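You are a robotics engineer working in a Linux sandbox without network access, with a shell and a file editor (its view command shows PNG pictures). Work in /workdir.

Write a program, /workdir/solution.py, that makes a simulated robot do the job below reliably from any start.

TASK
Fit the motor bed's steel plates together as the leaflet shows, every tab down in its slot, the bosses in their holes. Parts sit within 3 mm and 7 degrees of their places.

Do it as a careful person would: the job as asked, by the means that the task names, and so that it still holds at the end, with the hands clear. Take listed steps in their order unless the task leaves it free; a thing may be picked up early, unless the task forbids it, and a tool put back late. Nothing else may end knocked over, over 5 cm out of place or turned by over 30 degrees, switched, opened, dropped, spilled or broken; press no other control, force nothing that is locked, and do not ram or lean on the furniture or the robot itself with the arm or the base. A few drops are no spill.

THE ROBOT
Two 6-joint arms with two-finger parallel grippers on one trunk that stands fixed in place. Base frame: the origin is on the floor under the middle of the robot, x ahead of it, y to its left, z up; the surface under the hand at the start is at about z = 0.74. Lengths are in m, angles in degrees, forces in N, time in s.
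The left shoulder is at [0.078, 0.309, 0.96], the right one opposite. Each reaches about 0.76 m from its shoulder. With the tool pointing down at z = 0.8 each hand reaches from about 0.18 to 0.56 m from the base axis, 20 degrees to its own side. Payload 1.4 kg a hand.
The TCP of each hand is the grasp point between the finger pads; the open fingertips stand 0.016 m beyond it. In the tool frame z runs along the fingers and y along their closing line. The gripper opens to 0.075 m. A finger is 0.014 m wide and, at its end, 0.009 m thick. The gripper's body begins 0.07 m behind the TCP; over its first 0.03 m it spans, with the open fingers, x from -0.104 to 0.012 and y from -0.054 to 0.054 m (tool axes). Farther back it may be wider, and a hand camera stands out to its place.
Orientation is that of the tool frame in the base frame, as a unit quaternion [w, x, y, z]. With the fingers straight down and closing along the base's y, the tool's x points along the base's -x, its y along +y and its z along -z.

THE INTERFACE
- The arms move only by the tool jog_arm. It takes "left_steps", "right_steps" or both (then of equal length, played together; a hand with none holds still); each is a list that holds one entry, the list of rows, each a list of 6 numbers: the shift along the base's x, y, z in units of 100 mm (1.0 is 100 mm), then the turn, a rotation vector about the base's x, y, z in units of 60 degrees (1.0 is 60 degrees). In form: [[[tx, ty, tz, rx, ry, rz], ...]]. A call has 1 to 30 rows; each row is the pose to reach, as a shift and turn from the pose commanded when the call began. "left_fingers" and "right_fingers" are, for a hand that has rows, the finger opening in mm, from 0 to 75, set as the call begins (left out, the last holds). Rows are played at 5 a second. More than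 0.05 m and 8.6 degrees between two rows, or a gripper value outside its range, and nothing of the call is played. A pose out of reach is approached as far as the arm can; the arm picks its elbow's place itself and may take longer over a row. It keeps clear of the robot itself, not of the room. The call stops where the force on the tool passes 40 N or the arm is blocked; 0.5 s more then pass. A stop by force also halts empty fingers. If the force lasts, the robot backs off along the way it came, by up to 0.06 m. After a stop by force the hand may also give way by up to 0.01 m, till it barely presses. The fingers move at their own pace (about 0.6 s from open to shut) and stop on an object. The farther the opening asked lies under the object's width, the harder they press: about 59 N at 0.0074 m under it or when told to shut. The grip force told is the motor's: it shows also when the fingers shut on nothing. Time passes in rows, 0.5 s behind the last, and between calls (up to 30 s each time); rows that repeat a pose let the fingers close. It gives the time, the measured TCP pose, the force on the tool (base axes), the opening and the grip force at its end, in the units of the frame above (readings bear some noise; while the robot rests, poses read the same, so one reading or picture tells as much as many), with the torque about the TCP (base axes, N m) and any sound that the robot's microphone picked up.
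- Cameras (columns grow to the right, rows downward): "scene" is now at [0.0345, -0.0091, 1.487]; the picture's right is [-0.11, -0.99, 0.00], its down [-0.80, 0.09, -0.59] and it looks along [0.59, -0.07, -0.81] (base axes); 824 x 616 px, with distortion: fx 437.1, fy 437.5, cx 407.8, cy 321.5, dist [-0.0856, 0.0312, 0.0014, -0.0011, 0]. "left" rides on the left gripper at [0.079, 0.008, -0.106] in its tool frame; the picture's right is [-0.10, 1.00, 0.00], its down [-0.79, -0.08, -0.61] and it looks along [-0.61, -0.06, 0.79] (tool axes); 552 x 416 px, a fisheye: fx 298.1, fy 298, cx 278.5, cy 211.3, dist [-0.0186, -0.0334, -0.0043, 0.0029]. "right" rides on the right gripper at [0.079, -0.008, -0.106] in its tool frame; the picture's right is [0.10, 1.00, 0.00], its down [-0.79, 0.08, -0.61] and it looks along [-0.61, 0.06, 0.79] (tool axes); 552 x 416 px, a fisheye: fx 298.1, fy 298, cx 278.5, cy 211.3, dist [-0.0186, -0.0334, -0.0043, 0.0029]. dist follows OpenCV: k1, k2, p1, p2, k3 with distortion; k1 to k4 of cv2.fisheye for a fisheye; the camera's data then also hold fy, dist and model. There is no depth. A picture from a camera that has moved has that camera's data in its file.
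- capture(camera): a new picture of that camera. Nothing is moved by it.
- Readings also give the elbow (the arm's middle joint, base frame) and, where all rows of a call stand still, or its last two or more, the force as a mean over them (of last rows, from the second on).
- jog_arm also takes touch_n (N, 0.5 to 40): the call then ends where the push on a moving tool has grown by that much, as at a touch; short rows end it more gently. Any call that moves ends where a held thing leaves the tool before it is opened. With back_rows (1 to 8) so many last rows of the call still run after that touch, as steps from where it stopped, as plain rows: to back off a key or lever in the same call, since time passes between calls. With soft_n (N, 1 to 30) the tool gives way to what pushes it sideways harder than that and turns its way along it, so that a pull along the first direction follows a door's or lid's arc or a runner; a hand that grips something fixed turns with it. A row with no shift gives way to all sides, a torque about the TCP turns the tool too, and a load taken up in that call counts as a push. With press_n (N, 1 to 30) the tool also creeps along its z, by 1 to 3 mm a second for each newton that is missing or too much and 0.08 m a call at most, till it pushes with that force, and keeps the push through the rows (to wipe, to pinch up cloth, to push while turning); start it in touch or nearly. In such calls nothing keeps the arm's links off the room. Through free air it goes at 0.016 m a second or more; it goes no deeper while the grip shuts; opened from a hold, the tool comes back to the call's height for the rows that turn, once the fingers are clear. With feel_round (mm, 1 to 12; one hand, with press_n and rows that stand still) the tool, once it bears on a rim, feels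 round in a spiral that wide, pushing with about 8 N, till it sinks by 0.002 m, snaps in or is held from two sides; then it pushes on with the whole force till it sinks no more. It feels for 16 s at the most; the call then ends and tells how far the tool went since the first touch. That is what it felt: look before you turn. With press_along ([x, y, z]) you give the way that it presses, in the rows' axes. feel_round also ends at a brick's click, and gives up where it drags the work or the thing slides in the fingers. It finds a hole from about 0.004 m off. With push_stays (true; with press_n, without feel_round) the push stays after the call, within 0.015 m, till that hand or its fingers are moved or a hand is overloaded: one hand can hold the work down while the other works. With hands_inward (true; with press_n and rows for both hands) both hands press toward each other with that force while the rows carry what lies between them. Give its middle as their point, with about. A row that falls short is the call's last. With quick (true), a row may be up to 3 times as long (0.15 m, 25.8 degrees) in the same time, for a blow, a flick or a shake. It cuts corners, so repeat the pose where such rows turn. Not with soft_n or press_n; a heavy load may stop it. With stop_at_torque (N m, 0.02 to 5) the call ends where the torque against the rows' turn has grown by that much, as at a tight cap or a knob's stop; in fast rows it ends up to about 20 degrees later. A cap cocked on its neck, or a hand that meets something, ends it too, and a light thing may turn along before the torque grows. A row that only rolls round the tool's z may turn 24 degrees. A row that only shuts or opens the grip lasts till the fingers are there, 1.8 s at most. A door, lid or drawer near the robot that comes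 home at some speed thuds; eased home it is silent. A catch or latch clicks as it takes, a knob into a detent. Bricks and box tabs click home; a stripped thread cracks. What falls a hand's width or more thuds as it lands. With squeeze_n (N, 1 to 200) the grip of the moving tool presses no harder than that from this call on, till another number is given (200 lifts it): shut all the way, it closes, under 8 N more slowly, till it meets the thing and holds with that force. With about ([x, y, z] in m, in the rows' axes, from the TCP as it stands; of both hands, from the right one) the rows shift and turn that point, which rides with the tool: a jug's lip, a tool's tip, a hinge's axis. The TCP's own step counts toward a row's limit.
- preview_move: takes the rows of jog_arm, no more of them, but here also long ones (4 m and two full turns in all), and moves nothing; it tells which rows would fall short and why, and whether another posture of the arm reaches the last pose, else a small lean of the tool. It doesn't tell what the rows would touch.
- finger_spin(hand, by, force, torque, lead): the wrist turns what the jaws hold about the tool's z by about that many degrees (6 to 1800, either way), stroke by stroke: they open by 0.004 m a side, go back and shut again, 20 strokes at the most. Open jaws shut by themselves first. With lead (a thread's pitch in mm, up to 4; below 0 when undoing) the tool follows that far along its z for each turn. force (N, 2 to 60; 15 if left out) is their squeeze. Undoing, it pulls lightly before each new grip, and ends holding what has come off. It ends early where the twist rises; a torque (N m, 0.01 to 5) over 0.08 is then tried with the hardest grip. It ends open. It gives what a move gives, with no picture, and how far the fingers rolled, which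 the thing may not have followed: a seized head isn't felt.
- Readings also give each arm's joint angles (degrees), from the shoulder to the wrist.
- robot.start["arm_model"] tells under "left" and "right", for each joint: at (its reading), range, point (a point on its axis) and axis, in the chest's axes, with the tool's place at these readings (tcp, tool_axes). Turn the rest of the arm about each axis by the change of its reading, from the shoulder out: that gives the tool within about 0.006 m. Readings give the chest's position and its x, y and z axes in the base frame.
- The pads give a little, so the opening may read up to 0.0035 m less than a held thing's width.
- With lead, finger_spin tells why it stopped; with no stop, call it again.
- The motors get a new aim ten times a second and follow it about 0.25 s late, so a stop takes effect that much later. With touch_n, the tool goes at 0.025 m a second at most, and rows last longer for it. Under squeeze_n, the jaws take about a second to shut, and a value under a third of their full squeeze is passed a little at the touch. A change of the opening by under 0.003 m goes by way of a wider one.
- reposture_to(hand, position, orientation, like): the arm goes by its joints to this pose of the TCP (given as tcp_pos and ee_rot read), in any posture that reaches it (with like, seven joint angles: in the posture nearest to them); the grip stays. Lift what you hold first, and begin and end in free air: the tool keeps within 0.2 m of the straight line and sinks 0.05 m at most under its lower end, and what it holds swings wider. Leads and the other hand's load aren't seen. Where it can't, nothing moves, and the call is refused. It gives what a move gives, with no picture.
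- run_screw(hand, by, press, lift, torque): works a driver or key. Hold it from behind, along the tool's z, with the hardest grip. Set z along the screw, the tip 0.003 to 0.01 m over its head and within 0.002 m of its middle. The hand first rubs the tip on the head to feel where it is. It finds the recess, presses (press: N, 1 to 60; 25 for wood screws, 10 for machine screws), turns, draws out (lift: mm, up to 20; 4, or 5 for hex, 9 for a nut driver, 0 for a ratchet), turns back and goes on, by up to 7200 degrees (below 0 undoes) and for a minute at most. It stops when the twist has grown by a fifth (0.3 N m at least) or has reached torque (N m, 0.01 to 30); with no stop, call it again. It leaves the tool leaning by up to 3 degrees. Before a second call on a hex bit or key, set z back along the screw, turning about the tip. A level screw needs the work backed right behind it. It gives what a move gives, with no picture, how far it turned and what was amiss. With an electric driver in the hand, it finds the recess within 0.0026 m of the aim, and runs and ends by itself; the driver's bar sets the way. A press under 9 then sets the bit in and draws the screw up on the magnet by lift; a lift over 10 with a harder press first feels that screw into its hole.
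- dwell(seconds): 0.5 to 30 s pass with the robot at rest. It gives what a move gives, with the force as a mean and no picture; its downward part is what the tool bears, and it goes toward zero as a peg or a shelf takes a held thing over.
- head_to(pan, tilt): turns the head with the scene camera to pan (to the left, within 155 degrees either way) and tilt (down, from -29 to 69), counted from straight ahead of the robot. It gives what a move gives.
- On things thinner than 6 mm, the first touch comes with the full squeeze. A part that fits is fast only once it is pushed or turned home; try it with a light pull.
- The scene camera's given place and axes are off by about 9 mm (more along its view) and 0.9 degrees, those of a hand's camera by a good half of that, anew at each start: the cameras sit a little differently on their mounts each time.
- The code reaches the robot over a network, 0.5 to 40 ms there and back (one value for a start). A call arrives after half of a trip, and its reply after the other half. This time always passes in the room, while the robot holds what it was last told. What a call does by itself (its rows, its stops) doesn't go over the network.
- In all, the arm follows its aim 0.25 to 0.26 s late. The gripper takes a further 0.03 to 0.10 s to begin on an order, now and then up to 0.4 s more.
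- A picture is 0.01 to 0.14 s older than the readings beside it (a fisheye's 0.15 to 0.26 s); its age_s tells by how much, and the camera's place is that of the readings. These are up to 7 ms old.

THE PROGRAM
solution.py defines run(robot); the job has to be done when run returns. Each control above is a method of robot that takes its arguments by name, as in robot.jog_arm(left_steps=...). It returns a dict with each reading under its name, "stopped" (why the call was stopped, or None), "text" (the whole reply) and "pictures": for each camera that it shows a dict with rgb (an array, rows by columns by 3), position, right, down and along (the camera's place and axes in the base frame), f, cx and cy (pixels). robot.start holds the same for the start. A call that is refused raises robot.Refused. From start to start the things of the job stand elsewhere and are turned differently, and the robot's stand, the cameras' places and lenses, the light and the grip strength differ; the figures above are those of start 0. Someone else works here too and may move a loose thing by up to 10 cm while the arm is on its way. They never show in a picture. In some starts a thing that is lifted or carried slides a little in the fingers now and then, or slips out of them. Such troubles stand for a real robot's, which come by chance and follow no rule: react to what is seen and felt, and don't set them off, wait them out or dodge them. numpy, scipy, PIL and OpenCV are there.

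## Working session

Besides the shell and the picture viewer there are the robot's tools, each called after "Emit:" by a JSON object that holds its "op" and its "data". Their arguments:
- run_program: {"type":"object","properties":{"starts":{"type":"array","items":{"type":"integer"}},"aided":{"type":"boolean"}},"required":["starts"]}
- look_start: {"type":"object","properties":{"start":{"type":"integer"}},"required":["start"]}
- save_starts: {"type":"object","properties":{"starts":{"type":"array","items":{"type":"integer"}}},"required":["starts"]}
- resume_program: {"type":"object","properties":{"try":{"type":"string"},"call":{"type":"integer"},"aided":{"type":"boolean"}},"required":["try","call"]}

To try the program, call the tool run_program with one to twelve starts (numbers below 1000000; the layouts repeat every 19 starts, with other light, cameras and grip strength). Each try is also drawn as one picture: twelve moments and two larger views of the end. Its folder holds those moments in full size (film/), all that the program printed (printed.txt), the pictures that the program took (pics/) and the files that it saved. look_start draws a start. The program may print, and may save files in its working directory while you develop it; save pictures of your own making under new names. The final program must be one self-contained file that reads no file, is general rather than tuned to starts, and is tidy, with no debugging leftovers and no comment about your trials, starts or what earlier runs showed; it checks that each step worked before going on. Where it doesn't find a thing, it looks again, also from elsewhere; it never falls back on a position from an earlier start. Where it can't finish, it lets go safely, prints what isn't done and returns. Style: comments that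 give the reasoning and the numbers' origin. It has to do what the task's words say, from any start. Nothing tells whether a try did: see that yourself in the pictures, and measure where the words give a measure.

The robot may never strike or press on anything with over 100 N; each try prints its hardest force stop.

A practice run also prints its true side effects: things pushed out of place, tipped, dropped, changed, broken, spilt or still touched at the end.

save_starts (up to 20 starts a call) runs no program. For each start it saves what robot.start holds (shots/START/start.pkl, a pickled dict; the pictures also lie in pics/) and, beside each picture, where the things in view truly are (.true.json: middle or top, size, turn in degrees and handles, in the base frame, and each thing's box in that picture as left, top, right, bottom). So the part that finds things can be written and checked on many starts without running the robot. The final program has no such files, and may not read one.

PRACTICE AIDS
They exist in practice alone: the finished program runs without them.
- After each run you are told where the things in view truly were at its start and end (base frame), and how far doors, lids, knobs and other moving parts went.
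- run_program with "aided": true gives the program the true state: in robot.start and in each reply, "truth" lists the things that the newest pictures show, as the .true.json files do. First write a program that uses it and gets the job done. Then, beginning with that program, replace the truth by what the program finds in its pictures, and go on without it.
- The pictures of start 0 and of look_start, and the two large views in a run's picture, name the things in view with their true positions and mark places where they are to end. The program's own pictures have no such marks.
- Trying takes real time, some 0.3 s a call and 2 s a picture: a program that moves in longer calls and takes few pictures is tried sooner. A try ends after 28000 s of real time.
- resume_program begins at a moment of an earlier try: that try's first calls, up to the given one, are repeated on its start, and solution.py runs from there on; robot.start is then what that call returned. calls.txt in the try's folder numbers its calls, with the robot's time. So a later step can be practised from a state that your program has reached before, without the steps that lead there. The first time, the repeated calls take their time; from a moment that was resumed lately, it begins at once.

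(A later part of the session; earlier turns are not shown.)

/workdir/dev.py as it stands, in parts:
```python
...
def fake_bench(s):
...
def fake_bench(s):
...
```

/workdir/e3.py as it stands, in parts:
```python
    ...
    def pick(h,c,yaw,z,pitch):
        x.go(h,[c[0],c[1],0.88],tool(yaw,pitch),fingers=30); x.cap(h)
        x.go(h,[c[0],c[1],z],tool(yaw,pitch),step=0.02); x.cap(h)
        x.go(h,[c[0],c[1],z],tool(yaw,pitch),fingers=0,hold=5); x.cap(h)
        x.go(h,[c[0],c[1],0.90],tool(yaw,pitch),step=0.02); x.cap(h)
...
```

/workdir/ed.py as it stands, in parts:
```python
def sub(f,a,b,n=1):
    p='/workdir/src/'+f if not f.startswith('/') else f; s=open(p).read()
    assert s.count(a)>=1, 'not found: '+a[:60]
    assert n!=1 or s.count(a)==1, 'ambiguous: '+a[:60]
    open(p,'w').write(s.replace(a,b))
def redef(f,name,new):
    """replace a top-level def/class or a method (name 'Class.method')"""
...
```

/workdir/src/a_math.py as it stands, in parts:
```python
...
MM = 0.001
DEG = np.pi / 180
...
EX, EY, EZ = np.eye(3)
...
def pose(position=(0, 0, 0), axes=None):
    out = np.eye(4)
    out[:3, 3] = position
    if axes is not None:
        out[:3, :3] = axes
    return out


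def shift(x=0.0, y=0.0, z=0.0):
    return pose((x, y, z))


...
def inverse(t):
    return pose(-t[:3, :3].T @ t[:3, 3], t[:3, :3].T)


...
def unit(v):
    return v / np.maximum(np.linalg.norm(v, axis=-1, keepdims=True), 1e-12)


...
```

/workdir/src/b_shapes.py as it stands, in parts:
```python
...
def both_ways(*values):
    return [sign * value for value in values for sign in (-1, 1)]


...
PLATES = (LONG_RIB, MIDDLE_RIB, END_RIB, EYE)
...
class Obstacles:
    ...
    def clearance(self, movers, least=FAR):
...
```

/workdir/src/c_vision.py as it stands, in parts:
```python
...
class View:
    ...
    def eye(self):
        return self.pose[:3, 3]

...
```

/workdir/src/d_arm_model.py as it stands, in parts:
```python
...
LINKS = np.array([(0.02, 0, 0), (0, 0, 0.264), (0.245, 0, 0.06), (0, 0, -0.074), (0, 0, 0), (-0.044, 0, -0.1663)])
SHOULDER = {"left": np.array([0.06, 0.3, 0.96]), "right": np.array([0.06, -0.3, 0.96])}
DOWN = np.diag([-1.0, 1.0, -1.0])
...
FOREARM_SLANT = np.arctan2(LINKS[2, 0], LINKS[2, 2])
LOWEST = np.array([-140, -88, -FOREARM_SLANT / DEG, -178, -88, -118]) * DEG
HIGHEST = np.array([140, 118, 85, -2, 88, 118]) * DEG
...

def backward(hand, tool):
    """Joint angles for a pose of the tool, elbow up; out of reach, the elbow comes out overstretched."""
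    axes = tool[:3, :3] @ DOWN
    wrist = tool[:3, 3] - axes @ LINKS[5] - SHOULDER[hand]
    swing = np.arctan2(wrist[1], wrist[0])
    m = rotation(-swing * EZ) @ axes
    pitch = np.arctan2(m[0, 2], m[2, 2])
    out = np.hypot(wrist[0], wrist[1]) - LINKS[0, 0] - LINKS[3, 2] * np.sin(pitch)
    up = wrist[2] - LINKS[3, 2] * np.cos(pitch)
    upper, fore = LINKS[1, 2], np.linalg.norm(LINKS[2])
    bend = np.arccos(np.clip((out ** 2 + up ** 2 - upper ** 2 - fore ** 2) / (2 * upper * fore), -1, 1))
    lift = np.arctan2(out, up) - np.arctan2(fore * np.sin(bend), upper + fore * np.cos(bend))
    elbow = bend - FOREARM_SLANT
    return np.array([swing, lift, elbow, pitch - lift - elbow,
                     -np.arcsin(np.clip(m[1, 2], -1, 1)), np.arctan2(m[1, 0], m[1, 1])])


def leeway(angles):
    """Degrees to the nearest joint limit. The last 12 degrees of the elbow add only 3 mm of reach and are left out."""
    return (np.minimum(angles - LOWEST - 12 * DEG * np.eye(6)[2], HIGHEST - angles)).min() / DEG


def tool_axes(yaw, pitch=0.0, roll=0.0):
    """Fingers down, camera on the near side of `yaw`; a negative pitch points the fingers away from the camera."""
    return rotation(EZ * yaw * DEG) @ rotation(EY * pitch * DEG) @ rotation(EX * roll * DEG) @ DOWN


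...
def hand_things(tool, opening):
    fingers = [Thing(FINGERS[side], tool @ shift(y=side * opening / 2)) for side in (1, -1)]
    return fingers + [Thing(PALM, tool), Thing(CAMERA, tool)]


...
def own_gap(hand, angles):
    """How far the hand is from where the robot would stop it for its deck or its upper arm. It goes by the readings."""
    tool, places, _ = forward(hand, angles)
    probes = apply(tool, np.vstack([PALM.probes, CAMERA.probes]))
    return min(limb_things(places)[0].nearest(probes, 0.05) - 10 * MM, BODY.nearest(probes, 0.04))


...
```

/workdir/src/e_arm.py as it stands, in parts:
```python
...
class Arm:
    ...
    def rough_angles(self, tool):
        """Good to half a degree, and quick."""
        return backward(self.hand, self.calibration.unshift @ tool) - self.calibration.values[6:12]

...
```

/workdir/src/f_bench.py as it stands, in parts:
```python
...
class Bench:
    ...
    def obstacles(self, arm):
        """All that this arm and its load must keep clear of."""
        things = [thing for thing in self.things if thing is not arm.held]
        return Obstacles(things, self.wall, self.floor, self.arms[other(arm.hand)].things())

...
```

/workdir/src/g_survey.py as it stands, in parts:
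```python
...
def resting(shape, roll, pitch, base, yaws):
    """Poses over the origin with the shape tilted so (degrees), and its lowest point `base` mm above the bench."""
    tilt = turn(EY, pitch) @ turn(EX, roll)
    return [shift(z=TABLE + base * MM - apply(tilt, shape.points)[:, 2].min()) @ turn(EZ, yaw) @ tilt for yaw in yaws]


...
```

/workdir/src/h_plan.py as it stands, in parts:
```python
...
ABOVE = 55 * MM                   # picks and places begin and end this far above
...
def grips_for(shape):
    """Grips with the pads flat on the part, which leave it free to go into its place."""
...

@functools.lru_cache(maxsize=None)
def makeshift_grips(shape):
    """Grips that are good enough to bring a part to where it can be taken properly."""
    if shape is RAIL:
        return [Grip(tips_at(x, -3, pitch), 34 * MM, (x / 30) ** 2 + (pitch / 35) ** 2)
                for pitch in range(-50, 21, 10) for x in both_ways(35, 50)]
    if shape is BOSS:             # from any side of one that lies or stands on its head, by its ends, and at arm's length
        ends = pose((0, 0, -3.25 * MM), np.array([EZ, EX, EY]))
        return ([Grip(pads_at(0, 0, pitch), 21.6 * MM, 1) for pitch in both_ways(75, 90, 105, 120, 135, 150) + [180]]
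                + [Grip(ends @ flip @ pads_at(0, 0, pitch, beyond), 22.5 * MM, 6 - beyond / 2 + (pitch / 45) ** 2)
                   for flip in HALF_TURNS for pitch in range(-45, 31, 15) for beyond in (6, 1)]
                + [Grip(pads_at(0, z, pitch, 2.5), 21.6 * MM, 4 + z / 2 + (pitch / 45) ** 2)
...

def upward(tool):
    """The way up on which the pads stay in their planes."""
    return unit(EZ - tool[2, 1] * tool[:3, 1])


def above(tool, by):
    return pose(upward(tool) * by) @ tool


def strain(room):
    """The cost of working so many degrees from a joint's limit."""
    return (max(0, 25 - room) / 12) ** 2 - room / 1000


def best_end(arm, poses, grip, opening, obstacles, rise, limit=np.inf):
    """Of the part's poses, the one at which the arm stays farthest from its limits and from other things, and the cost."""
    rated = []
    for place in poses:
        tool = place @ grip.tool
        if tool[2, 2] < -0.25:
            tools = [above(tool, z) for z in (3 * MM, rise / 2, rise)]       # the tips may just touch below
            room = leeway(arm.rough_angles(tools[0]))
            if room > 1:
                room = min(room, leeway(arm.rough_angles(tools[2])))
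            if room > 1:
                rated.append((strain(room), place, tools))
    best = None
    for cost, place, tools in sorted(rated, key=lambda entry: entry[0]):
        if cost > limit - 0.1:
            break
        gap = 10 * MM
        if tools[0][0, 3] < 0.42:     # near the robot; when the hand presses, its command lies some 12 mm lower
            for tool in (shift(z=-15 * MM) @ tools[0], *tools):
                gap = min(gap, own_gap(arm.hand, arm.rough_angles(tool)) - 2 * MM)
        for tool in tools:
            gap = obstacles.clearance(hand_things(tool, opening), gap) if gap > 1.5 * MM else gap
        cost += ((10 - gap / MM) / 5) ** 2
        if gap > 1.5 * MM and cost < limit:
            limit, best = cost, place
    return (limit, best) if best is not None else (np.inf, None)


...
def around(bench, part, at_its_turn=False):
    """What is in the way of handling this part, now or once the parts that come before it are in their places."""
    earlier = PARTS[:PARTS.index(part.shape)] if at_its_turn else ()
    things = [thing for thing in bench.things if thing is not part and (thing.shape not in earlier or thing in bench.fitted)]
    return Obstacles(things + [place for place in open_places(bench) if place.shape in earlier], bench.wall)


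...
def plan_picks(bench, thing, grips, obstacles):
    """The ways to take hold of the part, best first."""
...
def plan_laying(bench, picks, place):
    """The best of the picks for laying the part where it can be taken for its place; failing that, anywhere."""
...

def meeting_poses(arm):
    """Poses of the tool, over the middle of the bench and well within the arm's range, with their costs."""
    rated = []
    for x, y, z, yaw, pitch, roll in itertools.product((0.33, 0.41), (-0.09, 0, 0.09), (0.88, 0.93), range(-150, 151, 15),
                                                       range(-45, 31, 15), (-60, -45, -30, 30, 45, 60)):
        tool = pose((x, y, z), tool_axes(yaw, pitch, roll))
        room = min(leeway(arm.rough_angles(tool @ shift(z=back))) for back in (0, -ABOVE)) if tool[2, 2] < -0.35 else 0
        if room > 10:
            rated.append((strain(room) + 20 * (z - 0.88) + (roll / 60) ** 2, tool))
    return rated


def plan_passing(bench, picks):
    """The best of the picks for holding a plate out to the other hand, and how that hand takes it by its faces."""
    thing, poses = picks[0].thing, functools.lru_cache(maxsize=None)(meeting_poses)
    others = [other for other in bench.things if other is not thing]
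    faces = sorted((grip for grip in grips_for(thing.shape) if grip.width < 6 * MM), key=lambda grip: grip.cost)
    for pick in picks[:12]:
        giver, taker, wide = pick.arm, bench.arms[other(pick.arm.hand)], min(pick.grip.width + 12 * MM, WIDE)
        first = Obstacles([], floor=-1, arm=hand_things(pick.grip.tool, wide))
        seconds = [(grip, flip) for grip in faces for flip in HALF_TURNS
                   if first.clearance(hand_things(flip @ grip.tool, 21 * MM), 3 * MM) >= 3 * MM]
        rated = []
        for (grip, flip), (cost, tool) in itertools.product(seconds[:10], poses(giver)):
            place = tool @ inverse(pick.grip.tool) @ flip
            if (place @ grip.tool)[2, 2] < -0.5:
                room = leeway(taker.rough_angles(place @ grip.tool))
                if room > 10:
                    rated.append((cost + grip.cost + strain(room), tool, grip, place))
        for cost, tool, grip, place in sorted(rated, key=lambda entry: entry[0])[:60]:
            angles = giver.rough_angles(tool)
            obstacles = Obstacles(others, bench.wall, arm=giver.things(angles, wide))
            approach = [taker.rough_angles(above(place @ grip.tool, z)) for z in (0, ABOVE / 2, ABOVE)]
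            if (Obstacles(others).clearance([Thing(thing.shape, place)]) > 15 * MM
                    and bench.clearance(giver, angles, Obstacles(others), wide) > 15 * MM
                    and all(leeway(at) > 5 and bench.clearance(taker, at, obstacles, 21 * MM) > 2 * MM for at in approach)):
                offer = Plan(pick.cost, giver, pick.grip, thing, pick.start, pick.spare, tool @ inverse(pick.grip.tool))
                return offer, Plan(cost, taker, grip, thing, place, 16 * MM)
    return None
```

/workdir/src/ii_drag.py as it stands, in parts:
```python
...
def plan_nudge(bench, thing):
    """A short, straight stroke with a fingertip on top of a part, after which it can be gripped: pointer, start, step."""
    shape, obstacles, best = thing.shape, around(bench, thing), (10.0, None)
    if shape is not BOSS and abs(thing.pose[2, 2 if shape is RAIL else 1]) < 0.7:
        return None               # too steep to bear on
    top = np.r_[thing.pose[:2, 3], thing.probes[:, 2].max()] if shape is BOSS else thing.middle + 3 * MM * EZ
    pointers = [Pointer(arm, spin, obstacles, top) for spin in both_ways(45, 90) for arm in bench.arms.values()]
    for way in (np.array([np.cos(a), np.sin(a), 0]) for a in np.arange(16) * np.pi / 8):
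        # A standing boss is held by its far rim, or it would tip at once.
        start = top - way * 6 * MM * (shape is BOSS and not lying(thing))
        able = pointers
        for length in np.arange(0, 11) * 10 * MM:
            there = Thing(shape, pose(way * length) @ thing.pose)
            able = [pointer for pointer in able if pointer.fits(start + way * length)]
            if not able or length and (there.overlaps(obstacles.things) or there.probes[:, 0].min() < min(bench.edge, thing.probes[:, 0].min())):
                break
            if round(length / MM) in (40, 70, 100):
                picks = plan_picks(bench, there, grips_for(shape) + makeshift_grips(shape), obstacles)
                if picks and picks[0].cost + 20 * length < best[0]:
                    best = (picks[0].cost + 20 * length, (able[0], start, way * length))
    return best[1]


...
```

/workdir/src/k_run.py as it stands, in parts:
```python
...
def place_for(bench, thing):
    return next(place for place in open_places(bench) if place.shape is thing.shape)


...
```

```bash
cd /workdir && python3 - <<'EOF'
from ed import *
redef('d_arm_model.py','backward','''
def backward(hand, tool):
    """Joint angles for one or many poses of the tool, elbow up; out of reach, the elbow comes out overstretched."""
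    axes = tool[..., :3, :3] @ DOWN
    x, y, z = (tool[..., :3, 3] - axes @ LINKS[5] - SHOULDER[hand]).T
    swing = np.arctan2(y, x)
    forth, side, rise = axes.T.swapaxes(0, 1)
    forth, side = np.cos(swing) * forth + np.sin(swing) * side, np.cos(swing) * side - np.sin(swing) * forth
    pitch = np.arctan2(forth[2], rise[2])
    out = np.hypot(x, y) - LINKS[0, 0] - LINKS[3, 2] * np.sin(pitch)
    up = z - LINKS[3, 2] * np.cos(pitch)
    upper, fore = LINKS[1, 2], np.hypot(LINKS[2, 0], LINKS[2, 2])
    bend = np.arccos(np.minimum(np.maximum((out ** 2 + up ** 2 - upper ** 2 - fore ** 2) / (2 * upper * fore), -1), 1))
    lift = np.arctan2(out, up) - np.arctan2(fore * np.sin(bend), upper + fore * np.cos(bend))
    elbow = bend - FOREARM_SLANT
    return np.array([swing, lift, elbow, pitch - lift - elbow,
                     -np.arctan2(side[2], np.hypot(side[0], side[1])), np.arctan2(side[0], side[1])]).T
''')
sub('d_arm_model.py','''    return (np.minimum(angles - LOWEST - 12 * DEG * np.eye(6)[2], HIGHEST - angles)).min() / DEG''','''    return np.minimum(angles - LOWEST - [0, 0, 12 * DEG, 0, 0, 0], HIGHEST - angles).min(-1) / DEG''')
redef('h_plan.py','upward','''
def upward(tool):
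    """The way up on which the pads stay in their planes."""
    return unit(EZ - tool[..., 2, 1:2] * tool[..., :3, 1])
''')
redef('h_plan.py','above','''
def above(tool, by):
    raised = tool.copy()
    raised[..., :3, 3] += upward(tool) * by
    return raised
''')
redef('h_plan.py','strain','''
def strain(room):
    """The cost of working so many degrees from a joint's limit."""
    return (np.maximum(0, 25 - room) / 12) ** 2 - room / 1000
''')
redef('h_plan.py','best_end','''
def best_end(arm, poses, grip, opening, obstacles, rise, limit=np.inf):
    """Of the part's poses, the one at which the arm stays farthest from its limits and from other things, and the cost."""
    tools = poses @ grip.tool
    if tools[:, 2, 2].min() > -0.25:
        return np.inf, None
    tools = np.array([above(tools, z) for z in (3 * MM, rise / 2, rise)])        # the tips may just touch below
    room = np.minimum(leeway(arm.rough_angles(tools[0])), leeway(arm.rough_angles(tools[2])))
    costs, best = np.where((room > 1) & (tools[0, :, 2, 2] < -0.25), strain(room), np.inf), None
    for i in np.argsort(costs):
        if not costs[i] < limit - 0.1:
            break
        gap = 10 * MM
        if tools[0, i, 0, 3] < 0.42:      # near the robot; when the hand presses, its command lies some 12 mm lower
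            gap = min(gap, *(own_gap(arm.hand, arm.rough_angles(tool)) - 2 * MM
                             for tool in (shift(z=-15 * MM) @ tools[0, i], tools[1, i], tools[2, i])))
        for tool in tools[:, i]:
            gap = obstacles.clearance(hand_things(tool, opening), gap) if gap > 1.5 * MM else gap
        cost = costs[i] + ((10 - gap / MM) / 5) ** 2
        if gap > 1.5 * MM and cost < limit:
            limit, best = cost, poses[i]
    return (np.inf, None) if best is None else (limit, best)
''')
redef('h_plan.py','meeting_poses','''
@functools.lru_cache(maxsize=None)
def meeting_poses(arm):
    """Poses of the tool over the middle of the bench, leaning to one side and well within the arm's range, and their costs."""
    options = np.array(list(itertools.product((0.33, 0.41), (-0.09, 0, 0.09), (0.88, 0.93), range(-150, 151, 15),
                                              range(-45, 31, 15), both_ways(30, 45, 60))))
    tools = np.array([pose(option[:3], tool_axes(*option[3:])) for option in options])
    room = np.minimum(*(leeway(arm.rough_angles(tools @ shift(z=back))) for back in (0, -ABOVE)))
    good = (room > 10) & (tools[:, 2, 2] < -0.35)
    return tools[good], (strain(room) + 20 * (options[:, 2] - 0.88) + (options[:, 5] / 60) ** 2)[good]
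''')
sub('h_plan.py','''    thing, poses = picks[0].thing, functools.lru_cache(maxsize=None)(meeting_poses)
''','''    thing = picks[0].thing
''')
sub('h_plan.py','''        rated = []
        for (grip, flip), (cost, tool) in itertools.product(seconds[:10], poses(giver)):
            place = tool @ inverse(pick.grip.tool) @ flip
            if (place @ grip.tool)[2, 2] < -0.5:
                room = leeway(taker.rough_angles(place @ grip.tool))
                if room > 10:
                    rated.append((cost + grip.cost + strain(room), tool, grip, place))
''','''        rated, (tools, costs) = [], meeting_poses(giver)
        for grip, flip in seconds[:24]:
            poses = tools @ (inverse(pick.grip.tool) @ flip)
            room = leeway(taker.rough_angles(poses @ grip.tool))
            total = np.where((room > 10) & ((poses @ grip.tool)[:, 2, 2] < -0.5), costs + grip.cost + strain(room), np.inf)
            rated += [(total[i], tools[i], grip, poses[i]) for i in np.argsort(total)[:10] if total[i] < np.inf]
''')
sub('ii_drag.py','for a in np.arange(16) * np.pi / 8):\n        # A st','for a in np.arange(12) * np.pi / 6):\n        # A st')
sub('ii_drag.py','if round(length / MM) in (40, 70, 100):','if round(length / MM) in (50, 100) and 20 * length < best[0]:')
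EOF
python3 t36.py 2 7 10 2>&1 | tail; cat > t48.py <<'EOF'
# flat plates at some places: is there a way?
exec(open('/workdir/dev.py').read())
b=fake_bench(8)
for shape in PLATES:
    t=[t for t in b.loose if t.shape is shape][0]; keep=t.pose
    for x,y,base,yaw,roll in [(0.35,0.02,8,20,90),(0.36,0.0,8,110,-90),(0.53,0.45,0,200,90),(0.5,-0.52,0,70,90)]:
        t.pose=shift(x,y)@resting(shape,roll,0,base,[yaw])[0]; t0=time.process_time()
        picks=plan_picks(b,t,grips_for(shape)+makeshift_grips(shape),around(b,t)); lay=plan_laying(b,picks,place_for(b,t)) if picks else None
        p=plan_passing(b,picks) if picks and not lay else None
        print(shape.name,x,y,yaw,len(picks),picks and round(picks[0].cost,1),'lay' if lay else p and (p[0].arm.hand,p[0].grip.tool[:3,3]*1000,round(p[1].cost,1),p[1].grip.tool[:3,3]*1000,p[1].grip.tool[:3,2],p[0].goal[:3,3]),round(time.process_time()-t0,1))
    t.pose=keep
EOF
python3 t48.py | sed 's/np.float64//g;s/array//g'
```

```text
2 Rr-50:5>0.46,-0.42 Rr-10:3>0.46,-0.51 NUDGEr-45 [-0.05  0.    0.  ] NUDGEl-45 [-0.05  0.    0.  ] | | Rr-30:4 Rr-10:3 Br-30:1 Br-50:2 Br-50:2 Bl-50:2 24s
7 Bl-40:1>0.45,-0.18 Rr-30:4>0.51,-0.48 DRAGl-45/20 DRAGl-45/10 NUDGEr-90 [-0.1  0.   0. ] Bl75:2>0.42,0.48L | | Rl-40:4 Rr-20:3 Br-30:1 Bl-30:1 Br-50:2 Bl38:5 18s
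10 Bl0:-0>0.48,0.24 Rr-40:3>0.45,-0.42 Rr0:4>0.39,-0.51 Bl90:9>0.36,-0.15L | | Rr-10:3 Rr0:3 Br0:1 Bl-15:1 Br-30:1 Br38:9 20s
long rib 0.35 0.02 20 42 6.0 ('left', ([-45. , -13.8,  24.3]), (0.5), ([ 9.74,  0.  , 45.97]), ([-0.17,  0.  , -0.98]), ([0.28, 0.1 , 0.87])) 2.8
long rib 0.36 0.0 110 36 5.6 ('right', ([ -2.59, -15.07,  28.  ]), (6.6), ([53.42,  0.  , 46.43]), ([-0.34,  0.  , -0.94]), ([ 0.41, -0.11,  0.85])) 1.4
long rib 0.53 0.45 200 0 [] None 0.1
long rib 0.5 -0.52 70 24 7.2 ('right', ([ -2.59, -15.07,  28.  ]), (6.8), ([50.,  0., 45.]), ([ 0.,  0., -1.]), ([0.33, 0.08, 0.85])) 1.5
square middle rib 0.35 0.02 20 20 6.1 ('right', ([ 48.59, -15.07,  31.25]), (7.4), ([-57.66,   0.  ,  44.65]), ([ 0.77,  0.  , -0.64]), ([0.28, 0.03, 0.88])) 2.1
square middle rib 0.36 0.0 110 23 5.6 ('right', ([ -2.59, -15.07,  28.  ]), (6.6), ([53.42,  0.  , 46.43]), ([-0.34,  0.  , -0.94]), ([ 0.41, -0.11,  0.85])) 1.3
square middle rib 0.53 0.45 200 3 4.8 ('left', ([ -2.59, -15.07,  28.  ]), (7.7), ([53.42,  0.  , 46.43]), ([-0.34,  0.  , -0.94]), ([0.35, 0.08, 0.86])) 0.5
square middle rib 0.5 -0.52 70 2 8.7 ('right', ([ -2.59, -15.07,  28.  ]), (6.8), ([50.,  0., 45.]), ([ 0.,  0., -1.]), ([0.33, 0.08, 0.85])) 0.6
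sloped end rib 0.35 0.02 20 30 5.8 ('right', ([ 43.59, -15.07,  31.25]), (7.4), ([-57.66,   0.  ,  44.65]), ([ 0.77,  0.  , -0.64]), ([0.28, 0.03, 0.88])) 2.3
sloped end rib 0.36 0.0 110 36 5.6 ('right', ([ -2.59, -15.07,  28.  ]), (6.6), ([53.42,  0.  , 46.43]), ([-0.34,  0.  , -0.94]), ([ 0.41, -0.11,  0.85])) 2.0
sloped end rib 0.53 0.45 200 0 [] None 0.3
sloped end rib 0.5 -0.52 70 5 8.7 ('right', ([ -2.59, -15.07,  28.  ]), (6.8), ([50.,  0., 45.]), ([ 0.,  0., -1.]), ([0.33, 0.08, 0.85])) 1.0
lifting eye 0.35 0.02 20 42 4.8 lay 0.8
lifting eye 0.36 0.0 110 9 7.1 lay 0.8
lifting eye 0.53 0.45 200 33 4.8 None 0.8
lifting eye 0.5 -0.52 70 12 4.9 None 0.7
```

```bash
cd /workdir && ls && wc -l src/*.py
```

```text
a2.py
build.py
dev.py
e1.py
e2.py
e3.py
e4.py
e5.py
e6.py
e7.py
e8.py
e9.py
ed.py
lg.py
mont.py
pics
rec.py
rect.py
runs
shots
solution.py
src
start0
t1.py
t10.py
t11.py
t12.py
t13.py
t14.py
t15.py
t16.py
t17.py
t18.py
t19.py
t2.py
t20.py
t21.py
t22.py
t23.py
t24.py
t25.py
t26.py
t27.py
t28.py
t29.py
t3.py
t30.py
t31.py
t32.py
t33.py
t34.py
t35.py
t36.py
t37.py
t38.py
t39.py
t4.py
t40.py
t41.py
t42.py
t43.py
t44.py
t45.py
t46.py
t47.py
t48.py
t5.py
t6.py
t7.py
t8.py
t9.py
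v
xbase.py
xkin.py
xkin2.py
   117 src/a_math.py
   233 src/b_shapes.py
   358 src/c_vision.py
   187 src/d_arm_model.py
   183 src/e_arm.py
   220 src/f_bench.py
   191 src/g_survey.py
   131 src/gg_search.py
   329 src/h_plan.py
   103 src/i_handle.py
   196 src/ii_drag.py
   231 src/j_fit.py
   160 src/k_run.py
  2639 total
```

```bash
cd /workdir && cat build.py rec.py e7.py ed.py
```

```text
import glob,sys
s=''.join(open(f).read() for f in sorted(glob.glob('/workdir/src/*.py')))
if len(sys.argv)==1: s=''.join(l for l in s.splitlines(True) if not l.rstrip().endswith('#DEV'))
for f in sys.argv[1:]: s+='\n\n'+open(f).read()
open('/workdir/solution.py','w').write(s); compile(s,'s','exec'); print(s.count('\n'),'lines')
# dev only: records every reply (without pixels) so that a run can be replayed offline
import pickle,time,traceback,os
class Recorder:
    def __init__(s,robot):
        s._r=robot; s.start=robot.start; s.Refused=robot.Refused; s.log=[('start',{},s._strip(robot.start))]
    def _strip(s,r):
        r=dict(r); r['pictures']={k:{a:b for a,b in p.items() if a!='rgb'} for k,p in r.get('pictures',{}).items()}; return r
    def __getattr__(s,name):
        def f(**kw):
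            try: r=getattr(s._r,name)(**kw)
            except s.Refused as e: s.log.append((name,kw,{'refused':str(e)})); raise
            s.log.append((name,kw,s._strip(r))); return r
        return f
    def save(s): pickle.dump(s.log,open('log.pkl','wb'))
UNITS=np.r_[[1000]*3,[1/DEG]*3]
np.set_printoptions(precision=2,suppress=True,linewidth=200)
_T={'r':None,'f':None,'t0':time.time()}
def _fmt(w):
    if isinstance(w,(float,np.floating)): return '%.2f'%w
    if isinstance(w,np.ndarray): return '['+' '.join('%.2f'%x if np.abs(w).max()>0.9 or w.size!=3 else '%.3f'%x for x in w.ravel())+']'
    if isinstance(w,(tuple,list)): return '('+' '.join(map(_fmt,w))+')'
    return str(w)
def trace(*w):
    line=' '.join(map(_fmt,w))
    if _T['r'] is None: print(line); return
    if _T['f'] is None: _T['f']=open('trace.txt','w')
    _T['f'].write('%d %s\n'%(len(_T['r'].log)-1+_T.get('base',0),line)); _T['f'].flush()
def _overlay(view,things,others,scale=2):
    im=cv2.resize(view.rgb[...,::-1],None,fx=scale,fy=scale,interpolation=cv2.INTER_CUBIC); e=Edges(view,things,others,3.0)
    if len(e):
        _,px,n=e.draw(np.eye(4)); w,c=e.look(px,n,2); m=(c*np.exp(-0.5*(w/0.8)**2)).max(1)
        for p,g in zip(px,m): cv2.circle(im,tuple(int(round(v*8)) for v in ((p+0.5)*scale-0.5)),6,(0,255,0) if g>0.3 else (0,0,255),-1,cv2.LINE_AA,3)
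    return im
def show(name,views,things,others,extra=None):
    if _T['r'] is None: return
    memo={}; pickle.dump([_pack([things,others,extra,[v.blockers for v in views]],memo),[(dict(v.picture,rgb=cv2.imencode('.png',v.rgb)[1]),v.pose,cv2.imencode('.png',v.usable)[1],v.anchored) for v in views]],open('s%04d_%s.pkl'%(len(_T['r'].log)-1,name),'wb'))
    ims=[]
    for v in views:
        im=_overlay(v,things,others); c=np.clip(v.project(things[0].middle).round().astype(int),(180,150),v.size-np.array([180,150]))*2
        ims.append(im[c[1]-300:c[1]+300,c[0]-360:c[0]+360])
    cv2.imwrite('s%04d_%s.jpg'%(len(_T['r'].log)-1,name),np.hstack(ims),[1,88])
def _shapes():
    d={s.name:s for s in (SOLE,LONG_RIB,MIDDLE_RIB,END_RIB,EYE,RAIL,BOSS,LONG_STAND,SHORT_STAND,REST,BLOCK,LEAFLET,DECK,PALM,CAMERA)}
    d.update({'finger':FINGERS[1],'finger-':FINGERS[-1],'arm':LIMBS[3],'arm1':LIMBS[1],'arm2':LIMBS[2]}); return d
def _pack(o,memo):
    if id(o) in memo: return ('ref',memo[id(o)])
    if isinstance(o,Shape): return ('shape',[k for k,v in _shapes().items() if v is o][0])
    if isinstance(o,Link): return ('link',)
    if isinstance(o,(Bench,Arm,Thing,View,Calibration)):
        memo[id(o)]=n=len(memo); d=dict(o.__dict__)
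        if isinstance(o,View): d={k:d[k] for k in ('focal','centre','dist','fisheye','pose','size','usable')}
        return ('obj',n,type(o).__name__,{k:_pack(v,memo) for k,v in d.items()})
    if isinstance(o,dict): return ('dict',[(_pack(k,memo),_pack(v,memo)) for k,v in o.items()])
    if isinstance(o,(list,tuple,set)): return (type(o).__name__,[_pack(v,memo) for v in o])
    return ('val',o)
def _unpack(p,link,memo):
    k=p[0]
    if k=='ref': return memo[p[1]]
    if k=='shape': return _shapes()[p[1]]
    if k=='link': return link
    if k=='obj':
        o=memo[p[1]]=object.__new__(globals()[p[2]]); o.__dict__.update({a:_unpack(v,link,memo) for a,v in p[3].items()}); return o
    if k=='dict': return {_unpack(a,link,memo):_unpack(v,link,memo) for a,v in p[1]}
    if k in('list','tuple','set'): return {'list':list,'tuple':tuple,'set':set}[k](_unpack(v,link,memo) for v in p[1])
    return p[1]
def checkpoint(bench):
    if _T['r'] is None: return
    _T['r'].save()
    if os.path.exists('/workdir/v/stop') or time.time()-_T['t0']>float(open('/workdir/v/limit').read()): raise KeyboardInterrupt
    n=len(_T['r'].log)-1
    while _T['r'].log[n][0]=='capture': n-=1
    n+=_T.get('base',0); trace('checkpoint',n,'t',bench.link.reading['time'],'wall',int(time.time()-_T['t0']),'cpu',int(time.process_time()),'MB',__import__('resource').getrusage(0).ru_maxrss//1000); pickle.dump(_pack(bench,{}),open('cp%d.pkl'%n,'wb'))
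def restore(path,robot):
    b=_unpack(pickle.load(open(path,'rb')),Link(robot),{}); b.fixtures=[t for t in b.fixtures if t.shape is not DECK]
    for o,fresh in [(t,Thing(t.shape,t.pose)) for t in b.things+b.missing]+[(a,Arm(b.link,a.hand)) for a in b.arms.values()]+[(b,Bench(robot))]:
        for k,v in fresh.__dict__.items(): o.__dict__.setdefault(k,v)
    return b
def load_shown(path):
    p,V=pickle.load(open(path,'rb')); things,others,extra,bl=_unpack(p,None,{}); views=[]
    for (pic,ps,us,an),b in zip(V,bl):
        v=View(dict(pic,rgb=cv2.imdecode(pic['rgb'],1))); v.pose=ps; v.usable=cv2.imdecode(us,0); v.anchored=an; v.blockers=b; views.append(v)
    return views,things,others,extra
def peek(arm,goal):
    b=_T.get('peek')
    if b is None: return
    drift,cal=arm.drift,arm.calibration; learn=cal.learn; cal.learn=lambda *a:None
    views=[b.look(h) for h in (arm.hand,other(arm.hand))]; del cal.learn
    tool=arm.tool; seen=to_six(inverse(goal)@tool@arm.grip)*UNITS
    r=refit(views,arm.held,b.things,spreads((2,0.7,2),(1.0,2,0.5)),frame=tool)
    trace('     peek by camera',seen,'in hand',r.six*UNITS,r.support); show('peek',views,[arm.held,b.sole]+b.fitted,b.things,(tool@arm.grip,tool)); arm.drift=drift
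def run(robot):
    cv2.setNumThreads(1)
    robot=Recorder(robot); _T['r']=robot
    try:
        if robot.start['time']>1:
            path,n=open('/workdir/v/resume.txt').read().split(); _T['base']=int(n); open('base.txt','w').write(path+' '+n); b=restore('/workdir/runs/%s/cp%s.pkl'%(path,n),robot)
        else:
            b=Bench(robot); survey(b)
        if os.path.exists('/workdir/v/peek'): _T['peek']=b
        do_job(b); any(attempt(b,clear_hands) for _ in range(4)); trace('END',len(open_places(b)),'open')
    except BaseException:
        trace(traceback.format_exc()); print(traceback.format_exc(limit=-1,chain=False)[-300:])
    finally: robot.save()
def sub(f,a,b,n=1):
    p='/workdir/src/'+f if not f.startswith('/') else f; s=open(p).read()
    assert s.count(a)>=1, 'not found: '+a[:60]
    assert n!=1 or s.count(a)==1, 'ambiguous: '+a[:60]
    open(p,'w').write(s.replace(a,b))
def redef(f,name,new):
    """replace a top-level def/class or a method (name 'Class.method')"""
    import ast
    p='/workdir/src/'+f; s=open(p).read(); node=ast.parse(s)
    for part in name.split('.'): node=[n for n in node.body if getattr(n,'name',None)==part][0]
    L=s.split('\n'); a=min([node.lineno]+[d.lineno for d in node.decorator_list])-1
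    new=new.strip('\n')
    open(p,'w').write('\n'.join(L[:a]+(new.split('\n') if new else [])+L[node.end_lineno+(0 if new else 1+('.' not in name)):]))
```

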